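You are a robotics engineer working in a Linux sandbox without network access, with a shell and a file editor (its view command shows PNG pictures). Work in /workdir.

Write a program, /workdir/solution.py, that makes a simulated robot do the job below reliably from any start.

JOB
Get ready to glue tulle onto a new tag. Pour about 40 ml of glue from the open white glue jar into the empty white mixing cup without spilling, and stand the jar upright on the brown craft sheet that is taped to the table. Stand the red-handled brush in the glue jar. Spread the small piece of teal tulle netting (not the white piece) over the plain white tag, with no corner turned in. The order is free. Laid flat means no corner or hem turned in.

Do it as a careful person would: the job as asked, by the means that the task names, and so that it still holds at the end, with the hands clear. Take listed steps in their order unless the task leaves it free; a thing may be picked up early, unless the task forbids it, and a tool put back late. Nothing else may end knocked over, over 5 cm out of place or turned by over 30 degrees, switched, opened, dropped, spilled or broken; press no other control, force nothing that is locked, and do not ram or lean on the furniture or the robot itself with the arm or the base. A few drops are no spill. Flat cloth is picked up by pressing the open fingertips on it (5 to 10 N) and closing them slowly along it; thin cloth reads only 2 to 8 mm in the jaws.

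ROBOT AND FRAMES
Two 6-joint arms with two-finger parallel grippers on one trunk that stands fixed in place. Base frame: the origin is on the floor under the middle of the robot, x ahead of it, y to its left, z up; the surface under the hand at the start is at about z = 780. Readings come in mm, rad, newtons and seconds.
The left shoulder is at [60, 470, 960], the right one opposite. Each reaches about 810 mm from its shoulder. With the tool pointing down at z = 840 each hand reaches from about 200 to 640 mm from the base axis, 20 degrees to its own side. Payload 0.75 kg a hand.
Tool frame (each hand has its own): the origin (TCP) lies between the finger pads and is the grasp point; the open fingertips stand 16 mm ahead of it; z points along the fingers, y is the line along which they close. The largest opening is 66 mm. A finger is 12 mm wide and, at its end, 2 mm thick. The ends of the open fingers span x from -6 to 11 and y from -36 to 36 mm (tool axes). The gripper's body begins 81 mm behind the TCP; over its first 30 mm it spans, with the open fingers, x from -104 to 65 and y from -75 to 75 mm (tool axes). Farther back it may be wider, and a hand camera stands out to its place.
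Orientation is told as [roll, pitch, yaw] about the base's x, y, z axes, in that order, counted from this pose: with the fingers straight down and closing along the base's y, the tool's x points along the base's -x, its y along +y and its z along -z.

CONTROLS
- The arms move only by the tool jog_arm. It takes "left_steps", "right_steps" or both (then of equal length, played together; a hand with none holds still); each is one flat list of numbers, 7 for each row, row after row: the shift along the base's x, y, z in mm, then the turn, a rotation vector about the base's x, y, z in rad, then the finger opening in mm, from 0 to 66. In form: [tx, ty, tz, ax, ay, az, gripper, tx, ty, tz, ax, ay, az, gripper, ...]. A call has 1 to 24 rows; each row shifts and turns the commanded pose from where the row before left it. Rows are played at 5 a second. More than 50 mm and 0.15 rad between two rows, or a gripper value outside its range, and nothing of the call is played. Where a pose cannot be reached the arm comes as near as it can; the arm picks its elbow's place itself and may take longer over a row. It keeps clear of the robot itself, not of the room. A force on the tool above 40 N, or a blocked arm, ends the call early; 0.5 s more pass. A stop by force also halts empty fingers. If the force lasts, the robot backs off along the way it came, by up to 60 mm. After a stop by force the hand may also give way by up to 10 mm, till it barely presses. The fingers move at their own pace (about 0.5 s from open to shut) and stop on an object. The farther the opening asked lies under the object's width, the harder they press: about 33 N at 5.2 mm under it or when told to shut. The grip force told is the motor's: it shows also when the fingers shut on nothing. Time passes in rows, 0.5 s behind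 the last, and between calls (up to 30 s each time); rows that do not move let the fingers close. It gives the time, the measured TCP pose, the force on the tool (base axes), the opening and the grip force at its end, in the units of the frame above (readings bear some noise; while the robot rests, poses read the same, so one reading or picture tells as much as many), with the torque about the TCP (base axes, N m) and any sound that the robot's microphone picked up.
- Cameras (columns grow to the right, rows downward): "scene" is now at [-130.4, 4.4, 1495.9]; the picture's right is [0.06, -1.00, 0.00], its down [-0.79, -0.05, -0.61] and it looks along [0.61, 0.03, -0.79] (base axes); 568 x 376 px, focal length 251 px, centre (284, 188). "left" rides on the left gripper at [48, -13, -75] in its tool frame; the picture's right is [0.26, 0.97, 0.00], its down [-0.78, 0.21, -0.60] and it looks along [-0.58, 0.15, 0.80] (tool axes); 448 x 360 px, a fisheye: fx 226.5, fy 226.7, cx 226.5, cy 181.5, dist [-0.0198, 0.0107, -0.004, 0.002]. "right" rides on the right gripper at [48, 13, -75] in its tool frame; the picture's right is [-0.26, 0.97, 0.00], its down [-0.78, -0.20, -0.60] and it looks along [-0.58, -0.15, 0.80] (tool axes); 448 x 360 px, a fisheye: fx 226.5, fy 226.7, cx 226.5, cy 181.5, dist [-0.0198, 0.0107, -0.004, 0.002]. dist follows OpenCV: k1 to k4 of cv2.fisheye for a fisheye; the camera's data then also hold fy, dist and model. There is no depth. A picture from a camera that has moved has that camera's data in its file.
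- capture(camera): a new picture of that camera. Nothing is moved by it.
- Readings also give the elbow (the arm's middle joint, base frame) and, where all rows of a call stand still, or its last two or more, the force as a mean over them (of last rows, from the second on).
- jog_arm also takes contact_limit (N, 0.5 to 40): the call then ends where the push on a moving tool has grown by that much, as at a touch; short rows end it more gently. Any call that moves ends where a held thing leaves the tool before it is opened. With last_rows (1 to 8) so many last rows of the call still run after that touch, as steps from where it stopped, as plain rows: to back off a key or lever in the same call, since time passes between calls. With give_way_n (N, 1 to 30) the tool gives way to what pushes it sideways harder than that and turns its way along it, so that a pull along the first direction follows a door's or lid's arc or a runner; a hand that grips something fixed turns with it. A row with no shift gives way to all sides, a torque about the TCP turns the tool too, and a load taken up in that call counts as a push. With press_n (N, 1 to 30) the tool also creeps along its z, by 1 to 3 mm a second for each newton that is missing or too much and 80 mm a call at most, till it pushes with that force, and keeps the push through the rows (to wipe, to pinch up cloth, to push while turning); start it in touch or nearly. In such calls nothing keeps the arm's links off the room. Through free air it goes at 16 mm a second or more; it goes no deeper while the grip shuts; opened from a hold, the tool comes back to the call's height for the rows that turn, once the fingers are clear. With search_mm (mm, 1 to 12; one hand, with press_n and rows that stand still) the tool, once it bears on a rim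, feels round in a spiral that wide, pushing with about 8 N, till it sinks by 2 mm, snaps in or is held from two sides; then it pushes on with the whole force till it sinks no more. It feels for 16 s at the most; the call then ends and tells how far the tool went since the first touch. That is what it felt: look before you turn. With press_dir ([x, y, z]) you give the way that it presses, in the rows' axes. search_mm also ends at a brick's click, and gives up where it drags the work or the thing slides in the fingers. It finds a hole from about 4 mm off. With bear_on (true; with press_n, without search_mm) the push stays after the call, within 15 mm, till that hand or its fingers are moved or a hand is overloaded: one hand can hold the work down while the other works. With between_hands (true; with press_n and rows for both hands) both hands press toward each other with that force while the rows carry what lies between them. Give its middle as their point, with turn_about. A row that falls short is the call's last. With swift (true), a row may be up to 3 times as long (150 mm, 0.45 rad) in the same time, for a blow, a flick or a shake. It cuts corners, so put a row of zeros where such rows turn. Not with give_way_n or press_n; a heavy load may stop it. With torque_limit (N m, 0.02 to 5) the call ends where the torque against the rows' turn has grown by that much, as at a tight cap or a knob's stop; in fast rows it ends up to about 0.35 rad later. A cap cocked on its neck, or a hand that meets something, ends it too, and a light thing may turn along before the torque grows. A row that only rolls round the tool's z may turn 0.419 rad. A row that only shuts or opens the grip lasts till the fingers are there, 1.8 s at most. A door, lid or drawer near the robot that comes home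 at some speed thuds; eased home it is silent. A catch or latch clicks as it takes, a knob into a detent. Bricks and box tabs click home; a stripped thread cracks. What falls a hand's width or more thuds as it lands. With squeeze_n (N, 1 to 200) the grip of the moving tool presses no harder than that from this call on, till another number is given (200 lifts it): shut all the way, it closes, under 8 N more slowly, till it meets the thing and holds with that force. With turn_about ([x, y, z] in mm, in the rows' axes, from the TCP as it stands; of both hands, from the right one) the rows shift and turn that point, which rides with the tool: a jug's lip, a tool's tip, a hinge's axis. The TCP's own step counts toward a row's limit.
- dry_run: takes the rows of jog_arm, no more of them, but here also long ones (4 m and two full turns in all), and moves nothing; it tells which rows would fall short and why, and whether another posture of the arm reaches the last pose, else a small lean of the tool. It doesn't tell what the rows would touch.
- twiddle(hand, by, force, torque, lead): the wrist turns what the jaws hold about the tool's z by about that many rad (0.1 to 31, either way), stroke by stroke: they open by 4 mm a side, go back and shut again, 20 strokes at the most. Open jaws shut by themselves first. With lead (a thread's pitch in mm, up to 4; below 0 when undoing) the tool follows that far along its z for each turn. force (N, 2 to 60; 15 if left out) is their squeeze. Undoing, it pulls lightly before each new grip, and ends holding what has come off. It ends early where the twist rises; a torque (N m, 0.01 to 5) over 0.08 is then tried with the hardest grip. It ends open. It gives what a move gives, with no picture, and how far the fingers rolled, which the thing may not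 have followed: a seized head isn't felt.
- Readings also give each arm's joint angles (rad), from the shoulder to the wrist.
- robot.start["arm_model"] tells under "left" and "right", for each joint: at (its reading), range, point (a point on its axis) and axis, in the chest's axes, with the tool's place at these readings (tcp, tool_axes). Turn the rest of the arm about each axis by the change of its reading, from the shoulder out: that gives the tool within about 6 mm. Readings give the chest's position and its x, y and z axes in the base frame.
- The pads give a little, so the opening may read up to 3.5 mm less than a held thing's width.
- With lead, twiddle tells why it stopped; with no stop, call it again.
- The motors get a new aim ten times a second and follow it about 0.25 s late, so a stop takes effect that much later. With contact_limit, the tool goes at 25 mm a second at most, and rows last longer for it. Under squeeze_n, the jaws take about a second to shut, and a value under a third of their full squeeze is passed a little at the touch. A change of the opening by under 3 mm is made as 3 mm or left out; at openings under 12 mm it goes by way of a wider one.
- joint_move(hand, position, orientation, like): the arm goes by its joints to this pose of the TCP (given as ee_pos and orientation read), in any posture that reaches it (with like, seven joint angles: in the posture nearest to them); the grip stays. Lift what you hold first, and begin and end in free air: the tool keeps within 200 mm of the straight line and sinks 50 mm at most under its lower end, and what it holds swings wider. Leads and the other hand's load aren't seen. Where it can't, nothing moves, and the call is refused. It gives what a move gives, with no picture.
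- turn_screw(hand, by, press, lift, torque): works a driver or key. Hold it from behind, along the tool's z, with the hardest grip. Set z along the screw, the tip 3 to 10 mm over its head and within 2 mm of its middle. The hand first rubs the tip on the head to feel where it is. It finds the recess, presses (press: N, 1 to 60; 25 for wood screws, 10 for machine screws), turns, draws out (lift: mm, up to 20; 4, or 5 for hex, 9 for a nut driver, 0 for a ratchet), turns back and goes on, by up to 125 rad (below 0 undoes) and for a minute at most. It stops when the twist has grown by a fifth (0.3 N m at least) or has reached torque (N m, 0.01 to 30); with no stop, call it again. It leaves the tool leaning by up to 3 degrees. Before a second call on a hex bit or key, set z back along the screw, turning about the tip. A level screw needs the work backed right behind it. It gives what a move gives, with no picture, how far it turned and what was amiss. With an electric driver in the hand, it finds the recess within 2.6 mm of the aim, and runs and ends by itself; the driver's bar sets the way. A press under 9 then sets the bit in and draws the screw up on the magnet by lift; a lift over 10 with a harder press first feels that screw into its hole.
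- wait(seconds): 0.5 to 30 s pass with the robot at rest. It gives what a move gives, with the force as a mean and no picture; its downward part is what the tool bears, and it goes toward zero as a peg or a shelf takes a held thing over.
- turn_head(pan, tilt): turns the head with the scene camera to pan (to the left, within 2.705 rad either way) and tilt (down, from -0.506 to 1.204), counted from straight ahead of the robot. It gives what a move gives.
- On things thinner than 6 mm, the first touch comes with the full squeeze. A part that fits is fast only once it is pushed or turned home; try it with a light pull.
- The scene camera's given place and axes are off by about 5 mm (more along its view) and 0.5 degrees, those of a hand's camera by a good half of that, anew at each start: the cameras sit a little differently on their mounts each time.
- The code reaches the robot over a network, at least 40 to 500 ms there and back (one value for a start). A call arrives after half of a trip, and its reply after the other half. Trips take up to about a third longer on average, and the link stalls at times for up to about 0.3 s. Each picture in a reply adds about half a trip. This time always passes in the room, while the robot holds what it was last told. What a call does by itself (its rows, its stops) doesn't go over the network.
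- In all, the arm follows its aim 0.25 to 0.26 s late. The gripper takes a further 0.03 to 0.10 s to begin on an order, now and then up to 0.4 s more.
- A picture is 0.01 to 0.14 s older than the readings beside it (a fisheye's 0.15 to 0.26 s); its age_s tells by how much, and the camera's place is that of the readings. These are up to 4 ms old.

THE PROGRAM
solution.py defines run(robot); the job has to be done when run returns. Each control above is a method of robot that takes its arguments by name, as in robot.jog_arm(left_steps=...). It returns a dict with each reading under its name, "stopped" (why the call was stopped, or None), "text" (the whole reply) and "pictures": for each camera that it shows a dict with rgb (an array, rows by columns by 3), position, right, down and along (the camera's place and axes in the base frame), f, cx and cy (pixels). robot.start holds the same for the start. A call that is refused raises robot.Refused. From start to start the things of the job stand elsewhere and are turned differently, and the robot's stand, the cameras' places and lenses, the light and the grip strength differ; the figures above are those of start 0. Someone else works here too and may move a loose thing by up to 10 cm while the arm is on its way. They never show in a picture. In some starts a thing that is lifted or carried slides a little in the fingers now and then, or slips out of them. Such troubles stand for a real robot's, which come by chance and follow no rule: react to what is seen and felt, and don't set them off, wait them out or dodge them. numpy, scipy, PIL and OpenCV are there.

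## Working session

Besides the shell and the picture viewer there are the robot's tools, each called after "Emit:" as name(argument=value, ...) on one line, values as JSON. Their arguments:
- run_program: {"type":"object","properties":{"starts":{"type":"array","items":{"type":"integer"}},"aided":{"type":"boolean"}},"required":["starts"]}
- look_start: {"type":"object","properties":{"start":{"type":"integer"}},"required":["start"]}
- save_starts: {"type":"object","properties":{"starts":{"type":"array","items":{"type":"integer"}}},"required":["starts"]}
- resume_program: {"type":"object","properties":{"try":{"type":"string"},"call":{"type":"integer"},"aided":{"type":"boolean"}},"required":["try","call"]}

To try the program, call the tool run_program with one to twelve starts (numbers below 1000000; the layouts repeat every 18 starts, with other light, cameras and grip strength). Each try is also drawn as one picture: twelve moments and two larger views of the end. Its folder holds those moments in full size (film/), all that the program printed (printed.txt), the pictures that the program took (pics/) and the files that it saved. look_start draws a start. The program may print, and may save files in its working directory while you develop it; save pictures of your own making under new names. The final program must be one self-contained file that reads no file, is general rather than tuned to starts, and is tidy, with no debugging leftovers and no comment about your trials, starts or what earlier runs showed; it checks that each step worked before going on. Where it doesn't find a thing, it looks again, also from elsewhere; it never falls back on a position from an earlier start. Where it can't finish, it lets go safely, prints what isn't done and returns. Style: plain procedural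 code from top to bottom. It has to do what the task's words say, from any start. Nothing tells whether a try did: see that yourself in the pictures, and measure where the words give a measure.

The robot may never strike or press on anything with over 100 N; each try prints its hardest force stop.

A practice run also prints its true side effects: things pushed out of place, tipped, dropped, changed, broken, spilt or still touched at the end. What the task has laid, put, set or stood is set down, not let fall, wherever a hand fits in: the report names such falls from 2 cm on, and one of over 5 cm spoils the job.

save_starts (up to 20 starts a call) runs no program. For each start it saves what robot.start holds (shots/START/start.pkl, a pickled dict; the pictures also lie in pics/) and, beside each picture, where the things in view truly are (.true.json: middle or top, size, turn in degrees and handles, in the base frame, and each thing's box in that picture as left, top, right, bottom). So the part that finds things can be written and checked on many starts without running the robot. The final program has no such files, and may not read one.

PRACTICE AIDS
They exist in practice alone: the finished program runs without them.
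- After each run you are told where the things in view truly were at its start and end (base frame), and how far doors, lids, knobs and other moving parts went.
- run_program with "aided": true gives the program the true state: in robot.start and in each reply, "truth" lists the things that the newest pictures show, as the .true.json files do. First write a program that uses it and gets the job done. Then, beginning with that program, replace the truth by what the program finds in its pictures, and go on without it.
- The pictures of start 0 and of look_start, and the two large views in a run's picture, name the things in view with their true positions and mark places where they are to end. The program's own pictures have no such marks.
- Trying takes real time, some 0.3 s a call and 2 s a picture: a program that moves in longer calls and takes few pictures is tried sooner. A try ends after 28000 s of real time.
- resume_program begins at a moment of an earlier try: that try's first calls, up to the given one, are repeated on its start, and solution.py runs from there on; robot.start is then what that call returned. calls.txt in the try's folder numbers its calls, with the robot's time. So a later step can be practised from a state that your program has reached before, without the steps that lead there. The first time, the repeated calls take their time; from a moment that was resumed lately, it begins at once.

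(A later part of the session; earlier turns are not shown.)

```bash
cd /workdir; cat src/20_cam.py src/30_rings.py
```

```text
# ---------------------------------------------------------------- pictures

CAMERA_PLACE = {'left': np.array([48.0, -13.0, -75.0]), 'right': np.array([48.0, 13.0, -75.0])}
FINGER_OUTLINES = np.array([[[9.1, -49.2, 2], [8.6, -33.6, 16], [-1.0, -33.5, 16], [-15.2, -37.6, -3]],
                            [[9.4, 49.3, 2], [8.8, 33.7, 16], [-0.6, 33.5, 16], [-4.9, 32.8, -3]]])
GREY, BLUE, GREEN, TEAL = 0, 1, 2, 3


def overexposed(picture):
    return (picture['rgb'].max(2) > 250).mean()


def look(robot, camera, tries=3):
    """The least overexposed of a few new pictures, with its shades: log grey, blue over red, green over red and teal."""
    pictures = []
    while len(pictures) < tries and all(overexposed(picture) > 0.12 for picture in pictures):
        pictures.append(robot.capture(camera=camera)['pictures'][camera])
    picture = dict(min(pictures, key=overexposed))
    for name in ('position', 'right', 'down', 'along'):
        picture[name] = np.array(picture[name], float)
    if camera in STATE['mount']:
        picture['position'] = picture['position'] + pose(camera)[1] @ STATE['mount'][camera]
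    logs = np.log(cv2.GaussianBlur(picture['rgb'].astype(np.float32), (0, 0), 0.7) + 10)
    teal = np.log(picture['rgb'].astype(np.float32) + 10) @ np.float32([-0.7, 1.0, -0.3])
    picture['shades'] = np.dstack([logs.mean(2), logs[..., 2] - logs[..., 0], logs[..., 1] - logs[..., 0], teal])
    return picture


def project(picture, points):
    """Pixels (column, row) of points in the base frame."""
    d = np.asarray(points, float) - picture['position']
    x, y, z = d @ picture['right'], d @ picture['down'], d @ picture['along']
    if 'dist' in picture:
        off = np.hypot(x, y) + 1e-9
        angle = np.arctan2(off, z)
        scale = angle * np.polyval([*picture['dist'][::-1], 1.0], np.minimum(angle, 1.5) ** 2) / off
    else:
        scale = 1 / np.maximum(z, 1e-6)
    return np.stack([picture['cx'] + picture['f'] * x * scale,
                     picture['cy'] + picture.get('fy', picture['f']) * y * scale], -1)


def sample(picture, points, image=None):
    """The picture's shades, or an image's values, at a 2-D array of points; NaN outside the picture."""
    image = picture['shades'] if image is None else image
    pixels = project(picture, points).astype(np.float32)
    return cv2.remap(image.astype(np.float32), pixels[..., 0], pixels[..., 1], cv2.INTER_LINEAR,
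                     borderMode=cv2.BORDER_CONSTANT, borderValue=[np.nan] * 4)


def grid(middle, half, cell, across=(1, 0, 0), along=(0, 1, 0)):
    """Points of a square round `middle`: columns run `across`, rows `along`."""
    steps = np.arange(-int(half / cell), int(half / cell) + 1) * cell
    return middle + steps[None, :, None] * np.array(across) + steps[:, None, None] * np.array(along)


def on_plane(picture, points, through, normal=UP):
    """Where the lines of sight to the points cross a plane."""
    sight = points - picture['position']
    return picture['position'] + sight * ((through - picture['position']) @ normal / (sight @ normal))[..., None]


def rescaled(picture, point, scale):
    """Where a thing truly is that looks `scale` times too large when taken to be at `point`."""
    return picture['position'] + (point - picture['position']) / scale


def against_table(picture, middle):
    """The picture's shades less those of the bare table round `middle`; where it is overexposed, dark specks count as teal."""
    points, brightest = grid(np.r_[middle[:2], TABLE], 240, 4), picture['rgb'].max(2)
    seen = np.isfinite(sample(picture, points, brightest)) & (points[..., 0] < 560)
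    if seen.sum() < 100:
        return picture['shades'] * np.nan
    near, level = sample(picture, points)[seen], sample(picture, points, brightest)[seen]
    table = np.median(near[near[:, GREY] >= np.percentile(near[:, GREY], 60)], 0)
    exposed = (level < 245) & (level > 0.8 * min(np.percentile(level, 85), 245))
    if exposed.any():
        table[TEAL] = np.median(near[exposed, TEAL])
    shades = picture['shades'] - table
    specks = cv2.morphologyEx(picture['rgb'][..., 0], cv2.MORPH_BLACKHAT, disc(3)) / 255
    shades[..., TEAL] = np.where(brightest > 250, np.clip(3 * (specks - 0.016), 0, 0.1), shades[..., TEAL])
    return shades


def on_workplace(points):
    """Whether points lie on the near part of the table, clear of the supplies along its back."""
    return (points[..., 0] > 200) & (points[..., 0] < 740)


def smooth(values, sigma):
    """A blur that leaves NaN out."""
    known = np.isfinite(values).astype(np.float32)
    total = cv2.GaussianBlur(np.nan_to_num(values).astype(np.float32), (0, 0), sigma)
    return np.where(known > 0, total / (cv2.GaussianBlur(known, (0, 0), sigma) + 1e-6), np.nan)


def patches(mask, least):
    """The connected parts of a mask with at least so many cells, the largest first."""
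    _, labels, stats, _ = cv2.connectedComponentsWithStats(mask.astype(np.uint8))
    areas = stats[:, cv2.CC_STAT_AREA]
    return [labels == k for k in np.argsort(-areas) if k and areas[k] >= least]


def disc(radius):
    return cv2.getStructuringElement(cv2.MORPH_ELLIPSE, (2 * int(radius) + 1,) * 2)


def fit_mount(picture):
    """How far the left camera sits from its given place (tool axes), by the outline of the open fingers."""
    position, axes = pose('left')
    outline = np.vstack([np.linspace(finger[k], finger[k + 1], 12) for finger in FINGER_OUTLINES for k in range(3)])
    edges = np.hypot(*np.gradient(np.log(np.minimum(cv2.GaussianBlur(picture['rgb'].mean(2), (0, 0), 1.0), 170) + 40)))
    shift = np.zeros(3)
    for reach, step in ((9, 1.0), (1, 0.2)):
        steps = np.arange(-reach, reach + step / 2, step)
        shifts = shift + np.stack(np.meshgrid(steps, steps, steps), -1).reshape(-1, 1, 3)
        scores = sample(picture, position + (outline - shifts) @ axes.T, edges).mean(1)
        shift = shifts[scores.argmax(), 0]
    return shift, scores.max()


# ---------------------------------------------------------------- finding the jar and the cup

def spokes(normal, count):
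    """Unit directions all round a normal."""
    across = unit(np.cross(normal, [0.3, 0.9, 0.1]))
    angles = np.arange(count) * 2 * np.pi / count
    return np.outer(np.cos(angles), across) + np.outer(np.sin(angles), np.cross(normal, across))


def circles(middle, radii, normal=UP, count=72):
    """Points of circles: one row for each angle, one column for each radius."""
    return middle + spokes(normal, count)[:, None, :] * np.atleast_1d(radii)[None, :, None]


def fit_rings(picture, rings, guess, search, normal=UP, allowed=None, spread=0.15):
    """Middle of concentric edges, and the share of them that shows.

    Each ring is an image that rises outward there, its radius and the slope (per mm) that counts as an edge.
    """
    cell = max(0.5, 0.8 * np.linalg.norm(guess - picture['position']) / picture['f'], search / 150)
    largest = max(ring[1] for ring in rings)
    points = grid(guess, search + 1.4 * largest, cell, *spokes(normal, 4)[:2])
    barred = np.linalg.norm(points - guess, axis=2) > search
    if allowed:
        barred |= ~allowed(points)
    slopes = []
    for image, radius, clear in rings:
        slope_y, slope_x = (np.nan_to_num(g) / cell for g in np.gradient(sample(picture, points, image)))
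        size = np.hypot(slope_x, slope_y) + clear
        slopes.append((slope_x / size, slope_y / size, radius))
    reach = int(1.35 * largest / cell)
    y, x = np.mgrid[-reach:reach + 1, -reach:reach + 1] * cell
    r = np.hypot(x, y) + 1e-6
    best = -1.0, guess
    for scale in np.exp(np.arange(-spread, spread + 0.001, 0.025)):
        score = 0
        for slope_x, slope_y, radius in slopes:
            band = np.exp(-0.5 * ((r - radius * scale) / max(0.8, cell)) ** 2)
            band /= band.sum() * len(rings)
            score = (score + cv2.filter2D(slope_x, -1, band * x / r, borderType=cv2.BORDER_CONSTANT)
                     + cv2.filter2D(slope_y, -1, band * y / r, borderType=cv2.BORDER_CONSTANT))
        score[barred] = -1
        place = np.unravel_index(score.argmax(), score.shape)
        if score[place] > best[0]:
            best = score[place], rescaled(picture, points[place], scale)
    return best[1], best[0]


def trace_ring(picture, image, guess, radius, reach, normal=UP):
    """Middle and radius, in the plane through `guess`, of a round edge where the image rises outward.

    Also returns the share of the circle along which the edge was seen.
    """
    middle, directions, share = np.array(guess, float), spokes(normal, 120), 0.0
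    across, along = spokes(normal, 4)[:2]
    for span in (reach, 2.5):
        radii = radius + np.arange(-span - 1.5, span + 1.5, 0.2)
        polar = sample(picture, circles(middle, radii, normal, 120), image)
        slope = gaussian_filter1d(gaussian_filter1d(polar, 1.0, 0, mode='wrap'), 3.0, 1, order=1)[:, 7:-7]
        seen = np.isfinite(slope).all(1)
        if seen.sum() < 30:
            return middle, radius, 0.0
        found = radii[7:-7][slope[seen].argmax(1)]
        terms = np.c_[directions[seen] @ across, directions[seen] @ along, np.ones(seen.sum())]
        fit = least_squares(lambda v: terms @ v - found, [0, 0, np.median(found)], loss='cauchy', f_scale=0.5)
        middle, radius = middle + fit.x[0] * across + fit.x[1] * along, fit.x[2]
        share = (np.abs(fit.fun) < 0.9).sum() / 120
    return middle, radius, share


def fit_crust(picture, guess, normal=UP, search=4.0):
    """Middle of the beaded ring of dried glue on the jar's lip, and how clearly it stands out."""
    image = np.log(picture['rgb'].mean(2) + 25)
    radii = np.arange(15, 33, 0.15)
    middle, angles = np.array(guess, float), np.arange(256) * 2 * np.pi / 256
    across, along = spokes(normal, 4)[:2]
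    for reach in (search, 1.5, 0.6):
        polar = np.nan_to_num(sample(picture, circles(middle, radii, normal, 256), image), nan=5.0)
        ripple = gaussian_filter1d(polar, 1.0, 0, mode='wrap') - gaussian_filter1d(polar, 2.0, 0, mode='wrap')
        ripple = gaussian_filter1d(np.sqrt(gaussian_filter1d(ripple ** 2, 3, 0, mode='wrap')), 1.5, 1)
        ripple /= ripple + np.percentile(ripple, 93) + 1e-9
        best = None
        for u in np.linspace(-reach, reach, 13):
            for v in np.linspace(-reach, reach, 13):
                shift = np.round((u * np.cos(angles) + v * np.sin(angles)) / 0.15).astype(int)
                columns = np.clip(np.arange(30, 90) + shift[:, None], 0, len(radii) - 1)
                profile = np.take_along_axis(ripple, columns, 1).mean(0)
                if best is None or profile.max() > best[0].max():
                    best = profile, u, v
        profile, u, v = best
        weight = np.maximum(profile - (0.7 * profile.max() + 0.3 * np.median(profile)), 0) + 1e-9
        radius = weight @ radii[30:90] / weight.sum()
        middle = rescaled(picture, middle + u * across + v * along, radius / CRUST_RADIUS)
    return middle, profile.max() - np.median(profile)


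def inside_rim(picture, shades, middle):
    """Median shades round the middle of a rim."""
    return np.median(np.nan_to_num(sample(picture, circles(middle, [5, 10, 15]), shades), nan=-3), (0, 1))


def blueness(shades):
    """Blue over red, without the black robot and the teal things."""
    return np.where((shades[..., GREY] > -1.25) & ~(smooth(shades[..., TEAL], 2) > 0.05), shades[..., BLUE], np.nan)


def find_cup(picture, near, search):
    """The middle of the cup's rim: a clean round edge that is bluer inside."""
    shades = against_table(picture, near)
    outward = -np.clip(blueness(shades), -0.03, 0.3)
    guess = np.r_[near[:2], TABLE + CUP_HEIGHT]
    middle, _ = fit_rings(picture, [(outward, CUP_RADIUS, 0.01)], guess, search, allowed=on_workplace, spread=0.125)
    middle, radius, share = trace_ring(picture, outward, middle, CUP_RADIUS, 3)
    middle = rescaled(picture, middle, radius / CUP_RADIUS)
    score = inside_rim(picture, shades, middle)[BLUE] + 0.15 * share
    if share < 0.55 or score < 0.165 or fit_crust(picture, on_plane(picture, middle, middle + 20 * UP))[1] > 0.22:
        return None
    return dict(at=middle, score=score)


def find_jar(picture, near, search):
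    """The middle of the jar's mouth: a pale ring, darker inside and less blue outside."""
    shades = against_table(picture, near)
    guess = np.r_[near[:2], TABLE + JAR_HEIGHT]
    cup = find_cup(picture, near, search + 60)

    def allowed(points):
        clear = not cup or np.linalg.norm(points - on_plane(picture, cup['at'], guess), axis=2) > 45
        return on_workplace(points) & clear

    grey = np.where(smooth(shades[..., TEAL], 4) > 0.05, np.nan, shades[..., GREY])
    rings = [(grey, MOUTH_RADIUS, 0.03), (-np.clip(blueness(shades), -0.1, 0.15), 31.0, 0.01)]
    middle, score = fit_rings(picture, rings, guess, search, allowed=allowed, spread=0.1)
    middle, share = fit_rings(picture, rings[:1], middle, 5, spread=0.075)
    return dict(at=middle, score=score + share) if score > 0.28 and share > 0.45 else None


def measure_glue(picture, rim):
    """Millilitres in the cup, from the size of the pool's edge, and the share of that edge that shows."""
    shades = picture['shades']
    outward = shades[..., BLUE] - 0.15 * shades[..., GREY]
    plane = rim - 36 * UP
    middle, _ = fit_rings(picture, [(outward, 28.0, 0.01)], plane, 7, spread=0.2)
    scale = (picture['position'] - plane)[2] / (picture['position'] - middle)[2]
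    middle, radius, share = trace_ring(picture, outward, on_plane(picture, middle, plane), 28.0 * scale, 2.5)
    levels = np.arange(-10, CUP_DEPTH, 0.25)
    radii = CUP_FLOOR + CUP_FLARE * levels
    over_rim = (picture['position'] - rim)[2]
    level = max(0.0, np.interp(radius / (over_rim + 36), radii / (over_rim + CUP_DEPTH - levels), levels))
    top = CUP_FLOOR + CUP_FLARE * level
    return np.pi * level * (CUP_FLOOR ** 2 + CUP_FLOOR * top + top ** 2) / 3000, share
```

```bash
cd /workdir; cat src/35_flat.py src/40_search.py src/50_tulle.py
```

```text
# ---------------------------------------------------------------- finding the flat things

TAG_OUTLINE = np.array([[-66, -33], [50, -33], [66, -19], [66, 19], [50, 33], [-66, 33], [-66, -33]], float)
TAG_RING = 55.0
HANDLE_LENGTH, HEAD_LENGTH = 135.0, 50.0


def tag_contrast(picture, image, ring, angles, scales, gap):
    """How much higher an image is just inside the outlines of tags in these poses than just outside."""
    sides = [(a, b, int(np.linalg.norm(b - a) / 5)) for a, b in zip(TAG_OUTLINE[:-1], TAG_OUTLINE[1:])]
    edge = np.vstack([np.linspace(a, b, n + 2)[1:-1] for a, b, n in sides]) - [TAG_RING, 0]
    outward = np.vstack([np.tile(unit(b - a)[::-1] * [1, -1], (n, 1)) for a, b, n in sides])
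    along = np.stack([np.cos(angles), np.sin(angles), 0 * angles], -1)[:, None] * np.reshape(scales, (-1, 1, 1))
    across = np.cross(UP, along)
    inner, outer = (sample(picture, np.reshape(ring, (-1, 1, 3)) + p[:, :1] * along + p[:, 1:] * across, image)
                    for p in (edge - gap * outward, edge + gap * outward))
    return np.nan_to_num(np.tanh((inner - outer) / 0.06)).mean(1)


def find_tag(picture, near, search):
    """The white tag, by its brown ring and its outline: its middle and the direction of its length."""
    shades = against_table(picture, near)
    blue = np.where(shades[..., GREY] > -1.0, blueness(shades), np.nan)
    points = grid(np.r_[near[:2], TABLE + 1], search + 70, 1.5)
    flat = sample(picture, points, blue)
    spot = np.nan_to_num(smooth(flat, 7) - smooth(flat, 2.5)) * on_workplace(points)
    peaks = np.argwhere((spot == cv2.dilate(spot, disc(10))) & (spot > 0.04))
    angles, best = np.radians(np.arange(0, 360, 4.0)), None
    for row, column in sorted(peaks, key=lambda p: -spot[tuple(p)])[:25]:
        scores = tag_contrast(picture, blue, points[row, column], angles, 1.0, 5.0)
        if best is None or scores.max() > best[0]:
            best = scores.max(), np.r_[points[row, column], angles[scores.argmax()], 1.0]
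    if best is None or best[0] < 0.3:
        return None
    fit = best[1]
    for gap, size in ((4, 2), (3, 1.5), (2, 1), (1.5, 0.6), (1.5, 0.3), (1.5, 0.15)):
        trials = fit + size * np.array(list(product((-1, 0, 1), repeat=5))) * [1, 1, 0, 0.012, 0.014]
        scores = tag_contrast(picture, blue, trials[:, :3], trials[:, 3], trials[:, 4], gap)
        fit = trials[scores.argmax()]
    middle = rescaled(picture, fit[:3] - TAG_RING * fit[4] * heading(fit[3]), fit[4])
    lighter = tag_contrast(picture, shades[..., GREY], fit[:3], fit[3:4], fit[4], 8.0)[0]
    ring = np.median(sample(picture, circles(fit[:3], [4, 5, 6]), shades[..., GREEN]))
    return dict(at=middle, angle=fit[3], score=scores.max()) if scores.max() > 0.28 and lighter > 0.1 and ring < -0.04 else None


def find_tulle(picture, near, search):
    """The teal tulle: its middle, its area and, for each side, the outward direction and the side's middle."""
    def solid(mask):
        return cv2.morphologyEx(cv2.morphologyEx(mask.astype(np.uint8), cv2.MORPH_CLOSE, disc(3)), cv2.MORPH_OPEN, disc(5))

    shades = against_table(picture, near)
    clear = cv2.erode((shades[..., GREY] > -0.9).astype(np.uint8), disc(2)) > 0
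    points = grid(np.r_[near[:2], TABLE + 2], search + 60, 1.0)
    flat = smooth(sample(picture, points, np.where(clear, shades[..., TEAL], np.nan)), 2.0)
    for rough in patches(solid(flat > 0.011) & on_workplace(points), 2400):
        strength = np.nanpercentile(flat[rough], 60)
        part = max(patches(solid(rough & (flat > 0.42 * strength)), 1), key=np.sum, default=rough)
        whole = np.isfinite(flat[cv2.dilate(part.astype(np.uint8), disc(5)) > part]).mean()
        middle, size, angle = cv2.minAreaRect(points[part][:, :2].astype(np.float32))
        if strength > 0.018 and whole > 0.75 and 2400 < part.sum() and max(size) < 100 and middle[0] < 630 and middle[1] > -280:
            break
    else:
        return None
    middle, sides = np.r_[middle, TABLE + 2], []
    for quarter in range(4):
        outward = heading(np.radians(angle) + quarter * np.pi / 2)
        offsets = points[part] - middle
        depth = (offsets @ outward)[np.abs(offsets @ np.cross(UP, outward)) < 15]
        sides.append((outward, middle + outward * (np.percentile(depth, 97) + 1.5 if len(depth) else 0)))
    return dict(at=middle, area=float(part.sum()), sides=sides, score=whole * min(1.0, part.sum() / 4500) + strength)


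def red_line(picture, points):
    """The points of a grid that show the brush's red handle and the direction of their line, or None."""
    flat = sample(picture, points) - np.nanmedian(picture['shades'], (0, 1)) * [0, 1, 1, 0]
    red = (flat[..., GREEN] < -0.52) & (flat[..., BLUE] - flat[..., GREEN] > -0.35)
    for part in patches(cv2.morphologyEx(red.astype(np.uint8), cv2.MORPH_CLOSE, disc(2)), 150):
        middle = points[part].mean(0)
        _, spread, axes = np.linalg.svd(points[part] - middle, full_matrices=False)
        if spread[0] > 4 * spread[1]:
            cells = points[red][(np.abs((points[red] - middle) @ axes[:2].T) < [115, 7]).all(1)]
            return cells, np.linalg.svd(cells - cells.mean(0), full_matrices=False)[2][0]
    return None


def find_brush(picture, near, search):
    """The lying brush: the middle of its handle and the direction toward its bristles."""
    handle = red_line(picture, grid(np.r_[near[:2], TABLE + 5], search + 90, 1.0))
    if handle is None:
        return None
    cells, along = handle
    first, last = np.percentile((cells - cells.mean(0)) @ along, [0.2, 99.8])
    if not 0.85 < (last - first) / HANDLE_LENGTH < 1.15:
        return None
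    middle = rescaled(picture, cells.mean(0) + along * (first + last) / 2, (last - first + 1) / HANDLE_LENGTH)
    return dict(at=middle, along=along * -np.sign(first + last), score=1.0)


def find_sheet(picture):
    """Roughly the middle of the brown craft sheet."""
    points = grid(np.array([700.0, 50.0, TABLE]), 520, 4.0)
    flat = sample(picture, points, against_table(picture, np.array([420.0, 100.0])))
    brown = (flat[..., BLUE] + 0.3 * flat[..., GREY] < -0.17) & (flat[..., GREY] > -1.0) & (points[..., 0] > 400)
    for part in patches(cv2.morphologyEx(brown.astype(np.uint8), cv2.MORPH_OPEN, disc(2)), 1000):
        return np.percentile(points[part], [2, 98], axis=0).mean(0)
    return None


def find_bare_spot(picture, near, search):
    """A place for the jar in easy reach: smooth and brown all over a disc well wider than its foot."""
    points = grid(np.r_[near[:2], TABLE], search + 55, 1.5)
    flat = sample(picture, points, against_table(picture, near))
    grey = np.where(flat[..., GREY] > -1.1, flat[..., GREY], np.nan)
    texture = np.sqrt(smooth((smooth(grey, 0.7) - smooth(grey, 2.5)) ** 2, 3))
    foot = disc(38) / disc(38).sum()
    clutter = cv2.filter2D(np.nan_to_num(np.minimum(texture, 0.04), nan=0.04), -1, foot)
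    brown = cv2.filter2D((flat[..., BLUE] + 0.3 * grey < -0.12).astype(np.float32), -1, foot)
    distance = np.linalg.norm((points - SHOULDER['left'])[..., :2], axis=2)
    fits = (brown > 0.6) & (clutter < 0.012) & (distance < 690) & (points[..., 0] > 450)
    cost = np.where(fits, clutter - 0.004 * brown + distance / 50000, np.inf)
    place = np.unravel_index(cost.argmin(), cost.shape)
    return dict(at=points[place], score=-cost[place]) if fits.any() else None


# ---------------------------------------------------------------- looking for things

FINDERS = {'jar': find_jar, 'cup': find_cup, 'tag': find_tag, 'tulle': find_tulle, 'brush': find_brush,
           'bare spot': find_bare_spot}
SURVEY = [np.array([x, y, TABLE]) for x, y in ((360, 400), (470, 380), (470, 170), (350, 150), (400, -100))]


def sighting(hand, target, distance, axes, aside=12.0):
    """The pose with these axes in which the camera has a target `aside` degrees from the tool's z, clear of the fingers."""
    return target - distance * (axes @ ry(-np.radians(aside)))[:, 2] - axes @ CAMERA_PLACE[hand], axes


def look_at(robot, hand, target, distance, azimuth=None):
    """A picture of a place from above, leaning no more than reach needs."""
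    outward = bearing(hand, target)
    upright = attitude(outward if azimuth is None else azimuth, 0)
    views = [sighting(hand, target, distance, tipped(outward, lean) @ upright) for lean in np.radians(np.arange(0, 55, 3))]
    view = next((view for view in views if in_reach(hand, *view, 585)), views[-1])
    travel(robot, hand, *pulled_in(hand, *view), floor=min(SAFE_HEIGHT, max(view[0][2], 900.0)))
    return look(robot, hand)


def notice(name, picture, near, search):
    """Look for a thing in a picture and keep what is found."""
    found = FINDERS[name](picture, near, search)
    note('  notice', name, found and (found['at'], found['score']), compare(name, found))  # DEV
    if found:
        STATE['seen'][name] = found
    return found


def survey(robot):
    """Look over the whole workplace and keep the clearest sight of each thing."""
    best, shifts = {}, []
    for place in SURVEY:
        picture = look_at(robot, 'left', place, 330, 0.5 * bearing('left', place))
        shifts.append(fit_mount(picture))
        for name in ('jar', 'cup', 'tag', 'tulle', 'brush'):
            found = FINDERS[name](picture, place, 230)
            if found and (name not in best or found['score'] > best[name]['score']):
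                best[name] = found
    STATE['seen'].update(best)
    STATE['mount']['left'] = np.median([shift for shift, _ in sorted(shifts, key=lambda s: -s[1])[:3]], 0)
    note('mount', STATE['mount']['left'], np.std([s[0] for s in shifts], 0))  # DEV
    for name in best: note('  survey', name, best[name]['at'], best[name]['score'], compare(name, best[name]))  # DEV


def locate(robot, name, hand='left', azimuth=None, distance=215):
    """A close sight of a thing: where it was last seen, else round that place, else anywhere on the workplace."""
    last = STATE['seen'].get(name)
    places = [(last['at'], distance)] if last else []
    places += [(last['at'] + 70 * heading(a), 300) for a in np.radians([180, 0, 90, 270])] if last else []
    places += [(place, 330) for place in SURVEY + [np.array([380.0, -170.0, TABLE])]]
    for place, far in places:
        found = notice(name, look_at(robot, hand, place, far, azimuth), place, 150 if far == distance else 230)
        if found and (far > distance or apart(found['at'], place) > 45):
            found = notice(name, look_at(robot, hand, found['at'], distance, azimuth), found['at'], 60)
        if found:
            return found
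    raise Unfinished(f'the {name} was not found')


# ---------------------------------------------------------------- the tulle

ON_CLOTH, BESIDE_CLOTH = 10.5, 7.5
HOVER, DRAG_HEIGHT = 105.0, 25.0
PINCH_TO_MIDDLE, PINCH_TO_SWIVEL = 29.0, 45.0


def tips_at(point, axes):
    """The TCP that puts the lowest corner of the fingertips on a point."""
    return point - axes @ FINGERTIPS + UP * 5 * abs(axes[2, 0])


def lean_of(axes):
    return np.degrees(np.arccos(min(1.0, -axes[2, 2])))


def leaned_out(hand, point, axes):
    """Tool axes, leaned outward no more than the fingertips need to reach a point, and that lean in degrees."""
    for lean in range(45):
        leaned = tipped(bearing(hand, point), np.radians(lean)) @ axes
        if in_reach(hand, tips_at(point, leaned), leaned):
            return leaned, lean
    return leaned, np.inf


def pinch_axes(outward, hem):
    """The most upright tool axes that close across a hem with both fingertips on the table; None out of reach."""
    for lean, way in product(np.radians(np.arange(0, 41, 2)), (1, -1)):
        axes = attitude(angle_of(outward) + way * np.pi / 2, lean)
        low = tips_at(hem, axes)
        if in_reach('left', low, axes, 585) and in_reach('left', low - HOVER * axes[:, 2], axes, 598):
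            return axes
    return None


def drag_path(hem, outward, axes, middle, facing):
    """Cost and poses for drawing the pinched cloth low over the table till it lies on `middle`, its hem `facing` ahead.

    The hand turns as the trailing cloth does, so that the cloth is neither twisted nor pushed.
    """
    end = np.r_[(middle + PINCH_TO_MIDDLE * facing)[:2], hem[2]]
    shares = np.linspace(0, 1, 4 + int(apart(hem, end) / 7))[:, None]
    points = (1 - shares) ** 2 * hem + 2 * shares * (1 - shares) * (end - 0.4 * apart(hem, end) * facing) + shares ** 2 * end
    yaws, pushed = [angle_of(outward)], 0.0
    for step in np.diff(points, axis=0):
        ahead, aside, _ = rz(-yaws[-1]) @ step
        pushed += max(0.0, -ahead)
        yaws.append(yaws[-1] + aside / PINCH_TO_SWIVEL)
    forced = angle_of(rz(-yaws[-1]) @ facing)
    poses, leans = [], []
    for point, yaw in zip(points, yaws + forced * shares[:, 0] ** 2):
        raised = point + UP * min(DRAG_HEIGHT, 16 + 0.3 * apart(point, end))
        leaned, lean = leaned_out('left', raised, rz(yaw - yaws[0]) @ axes)
        poses.append((tips_at(raised, leaned), leaned))
        leans.append(lean)
    gap = min(clearance(position - 8 * UP, leaned) for position, leaned in poses)
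    turned = np.degrees(np.abs(np.diff(yaws)).sum())
    return 2 * pushed + np.degrees(abs(forced)) + 0.4 * turned + 0.5 * max(leans) + 5 * max(0, 15 - gap), poses


def plan_drag(tulle, tag):
    """Cost, side of the tulle to pinch, tool axes and final facing of the easiest drag onto the tag."""
    plans = [(np.inf, None, None, None)]
    for outward, hem in tulle['sides']:
        axes = pinch_axes(outward, hem)
        if 'hem' in STATE and outward @ STATE['hem'] < 0.7: continue  # DEV
        if axes is not None:
            awkward = 5 * max(0, 12 - clearance(tips_at(hem, axes), axes)) + 0.5 * lean_of(axes)
            for quarter, slant in product(range(4), (0, -15, 15)):
                facing = heading(tag['angle'] + np.radians(90 * quarter + slant))
                cost = drag_path(hem, outward, axes, tag['at'], facing)[0] + awkward + 0.6 * abs(slant)
                plans.append((cost, (outward, hem), axes, facing))
    return min(plans, key=lambda plan: plan[0])


def plan_slide(tulle, tag):
    """The shift that brings the tulle well into the left hand's reach, or as near as the tag and the brush allow."""
    outline = np.linspace(TAG_OUTLINE[:-1], TAG_OUTLINE[1:], 15).reshape(-1, 2)
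    obstacles = [(tag['at'] + outline @ rz(tag['angle']).T[:2], 22.0)]
    if brush := STATE['seen'].get('brush'):
        obstacles.append((brush['at'] + np.outer(np.linspace(-70, 120, 20), brush['along']), 8.0))
    square = np.array([outward for outward, _ in tulle['sides']]).T

    def gaps(shift):
        return np.array([((points - tulle['at'] - shift) @ square).max(1).min() - 36 - margin for points, margin in obstacles])

    shifts = [np.zeros(3)]
    for angle in np.radians(np.arange(75, 181, 15)):
        for length in range(20, 240, 5):
            if (gaps(length * heading(angle)) < np.minimum(gaps(0), 0)).any():
                break
            shifts.append(length * heading(angle))
    return min(shifts, key=lambda shift: max(apart(tulle['at'] + shift, SHOULDER['left']), 615) + 0.2 * np.linalg.norm(shift))


def slide_tulle(robot, shift):
    """Slide the tulle over the table under the shut fingertips of the right hand."""
    move(robot, 'left', *pulled_in('left', pose('left')[0] + [0, 200, 60], pose('left')[1]))
    start = locate(robot, 'tulle', 'right')['at']
    axes, _ = leaned_out('right', start + shift + 50 * UP, attitude(bearing('right', start + shift), 0))
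    move(robot, 'right', tips_at(start, axes) - HOVER * axes[:, 2], axes)
    found = notice('tulle', look(robot, 'right'), start, 40)
    if found:
        STATE['grip']['right'] = 0.0
        low = tips_at(np.r_[found['at'][:2], TABLE + 1] + 12 * unit(shift), axes)
        move(robot, 'right', low + 22 * UP, axes, within=3)
        touch_down(robot, 'right', low, axes, 2)
        count = int(np.linalg.norm(shift) / 7)
        jog(robot, 'right', [np.r_[shift / count, 0, 0, 0]] * count)
        move(robot, 'right', pose('right')[0] + 60 * UP, axes, step=8)
        note('  slid', shift, tuls())  # DEV
        found['at'] = found['at'] + shift
    STATE['grip']['right'] = 66.0
    park(robot, 'right')


def hem_offset(picture, hem, outward):
    """How far outward of `hem` the tulle's side runs in a picture from just above it."""
    shades = against_table(picture, hem)
    clear = cv2.erode((shades[..., GREY] > -1.0).astype(np.uint8), disc(3)) > 0
    points = grid(hem, 28, 0.5, outward, np.cross(UP, outward))
    flat = sample(picture, points, np.where(clear, shades[..., TEAL], np.nan))
    flat = smooth(flat, 2)
    flat = np.minimum(flat, np.median(np.r_[flat[:, :45][np.isfinite(flat[:, :45])], 0.0]))
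    counts, sums = np.isfinite(flat).sum(0), np.nansum(flat, 0)
    means = np.convolve(sums, np.ones(24), 'valid') / np.maximum(np.convolve(counts, np.ones(24), 'valid'), 1)
    steps = means[2:64] - means[26:88]
    note('  hem offset', steps.argmax() * 0.5 - 15.25, steps.max())  # DEV
    return steps.argmax() * 0.5 - 15.25 if steps.max() > 0.012 else None


def hover_over_hem(robot, tulle, side, axes):
    """Look at the chosen hem from above it; returns its outward direction, its middle and the tool axes for it."""
    STATE['grip']['left'] = ON_CLOTH + BESIDE_CLOTH
    travel(robot, 'left', tips_at(side[1], axes) - HOVER * axes[:, 2], axes, floor=900.0)
    nearer = notice('tulle', look(robot, 'left'), tulle['at'], 40)
    if nearer and apart(nearer['at'], tulle['at']) > 25:
        raise Unfinished('the tulle was no longer in its place')
    outward, hem = max(nearer['sides'], key=lambda other: other[0] @ side[0]) if nearer else side
    better = pinch_axes(outward, hem)
    return outward, np.r_[hem[:2], TABLE + 1], better if better is not None and better[:, 1] @ axes[:, 1] > 0.9 else axes


def pinch_hem(robot, outward, hem, axes):
    """Pinch up a hem with one finger on the cloth and one beside it, setting the fingers anew till they straddle it."""
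    straddle = tips_at(-outward * (ON_CLOTH - BESIDE_CLOTH) / 2, axes)
    for _ in range(3):
        move(robot, 'left', hem + straddle + 22 * UP, axes, step=15, within=2)
        offset = hem_offset(look(robot, 'left'), hem, outward)
        if offset is None:
            raise Unfinished('the tulle was no longer in its place')
        hem = hem + offset * outward
        if abs(offset) < 5:
            break
    aim = hem + straddle - 1.5 * heading(bearing('left', hem))
    for attempt in range(3):
        touch_down(robot, 'left', aim, axes, 2)
        hem[2] = (pose('left')[0] - straddle)[2]
        hem = hem + (hem_offset(look(robot, 'left'), hem, outward) or 0.0) * outward
        miss = pose('left')[0] - straddle - hem
        note('  down', miss @ outward, miss @ np.cross(UP, outward), hem[2], tuls())  # DEV
        if attempt == 2 or -2.0 < miss @ outward < 2.5:
            break
        aim = hem + straddle - 0.7 * (pose('left')[0] - aim) * [1, 1, 0]
        move(robot, 'left', pose('left')[0] + 35 * UP, axes, step=8)
        move(robot, 'left', aim + 15 * UP, axes, within=2)
    width = STATE['grip']['left']
    work_fingers(robot, 'left', [width] * 3 + [*np.repeat(np.arange(width - 4, 2, -4), 2), 0, 0, 0], 3)
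    note('PINCH', opening('left'), ON_CLOTH - miss @ outward, 'lean', lean_of(axes), tuls())  # DEV
    hold('left', 'tulle', 0.35)


def tulle_is_spread(robot):
    """Whether the tulle lies open over the tag."""
    STATE['grip']['left'] = 66.0
    place = STATE['seen']['tag']['at']
    picture = look_at(robot, 'left', place, 165)
    tag = notice('tag', picture, place, 60) or STATE['seen']['tag']
    tulle = notice('tulle', picture, place, 90)
    note('RESULT', tuls(), true_offset())  # DEV
    if not tulle:
        return False
    along, across = rz(-tag['angle'])[:2] @ (tulle['at'] - tag['at'])
    share = tulle['area'] / STATE['tulle area']
    note('SPREAD', along, across, share)  # DEV
    return abs(along) < 28 and abs(across) < 16 and share > 0.8


def spread_tulle(robot):
    """Pinch the tulle by a hem, draw it onto the tag and let go just above the tag."""
    STATE['grip']['left'] = 66.0
    tag = locate(robot, 'tag', distance=190)
    tulle = locate(robot, 'tulle', azimuth=np.radians(-80))
    STATE.setdefault('tulle area', tulle['area'])
    cost, side, axes, facing = plan_drag(tulle, tag)
    if (side is None or lean_of(axes) > 19 or cost > 70) and (shift := plan_slide(tulle, tag)).any():
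        slide_tulle(robot, shift)
        tulle = locate(robot, 'tulle', azimuth=np.radians(-80))
        cost, side, axes, facing = plan_drag(tulle, tag)
    if side is None:
        raise Unfinished('the tulle is out of reach')
    note('plan', cost, side[0], lean_of(axes), facing, tulle['area'], tuls())  # DEV
    outward, hem, axes = hover_over_hem(robot, tulle, side, axes)
    pinch_hem(robot, outward, hem, axes)
    _, poses = drag_path(pose('left')[0] - tips_at(np.zeros(3), axes), outward, axes, tag['at'], facing)
    move(robot, 'left', *poses[0], step=6)
    note('  lifted', pose('left')[0] - poses[0][0], tuls())  # DEV
    for first in range(1, len(poses), 10):
        follow(robot, 'left', poses[first:first + 10])
    position, axes = poses[-1]
    move(robot, 'left', position - 8 * UP + 2 * facing, axes, step=3, within=2)
    note('  laid', tuls(), reading('left_contact_force'))  # DEV
    release(robot, 'left', [6, 12, 18, 24, 24])
    move(robot, 'left', pose('left')[0] + 50 * UP, axes, step=6)
    if not tulle_is_spread(robot):
        raise Unfinished("the tulle doesn't lie open over the tag")
```

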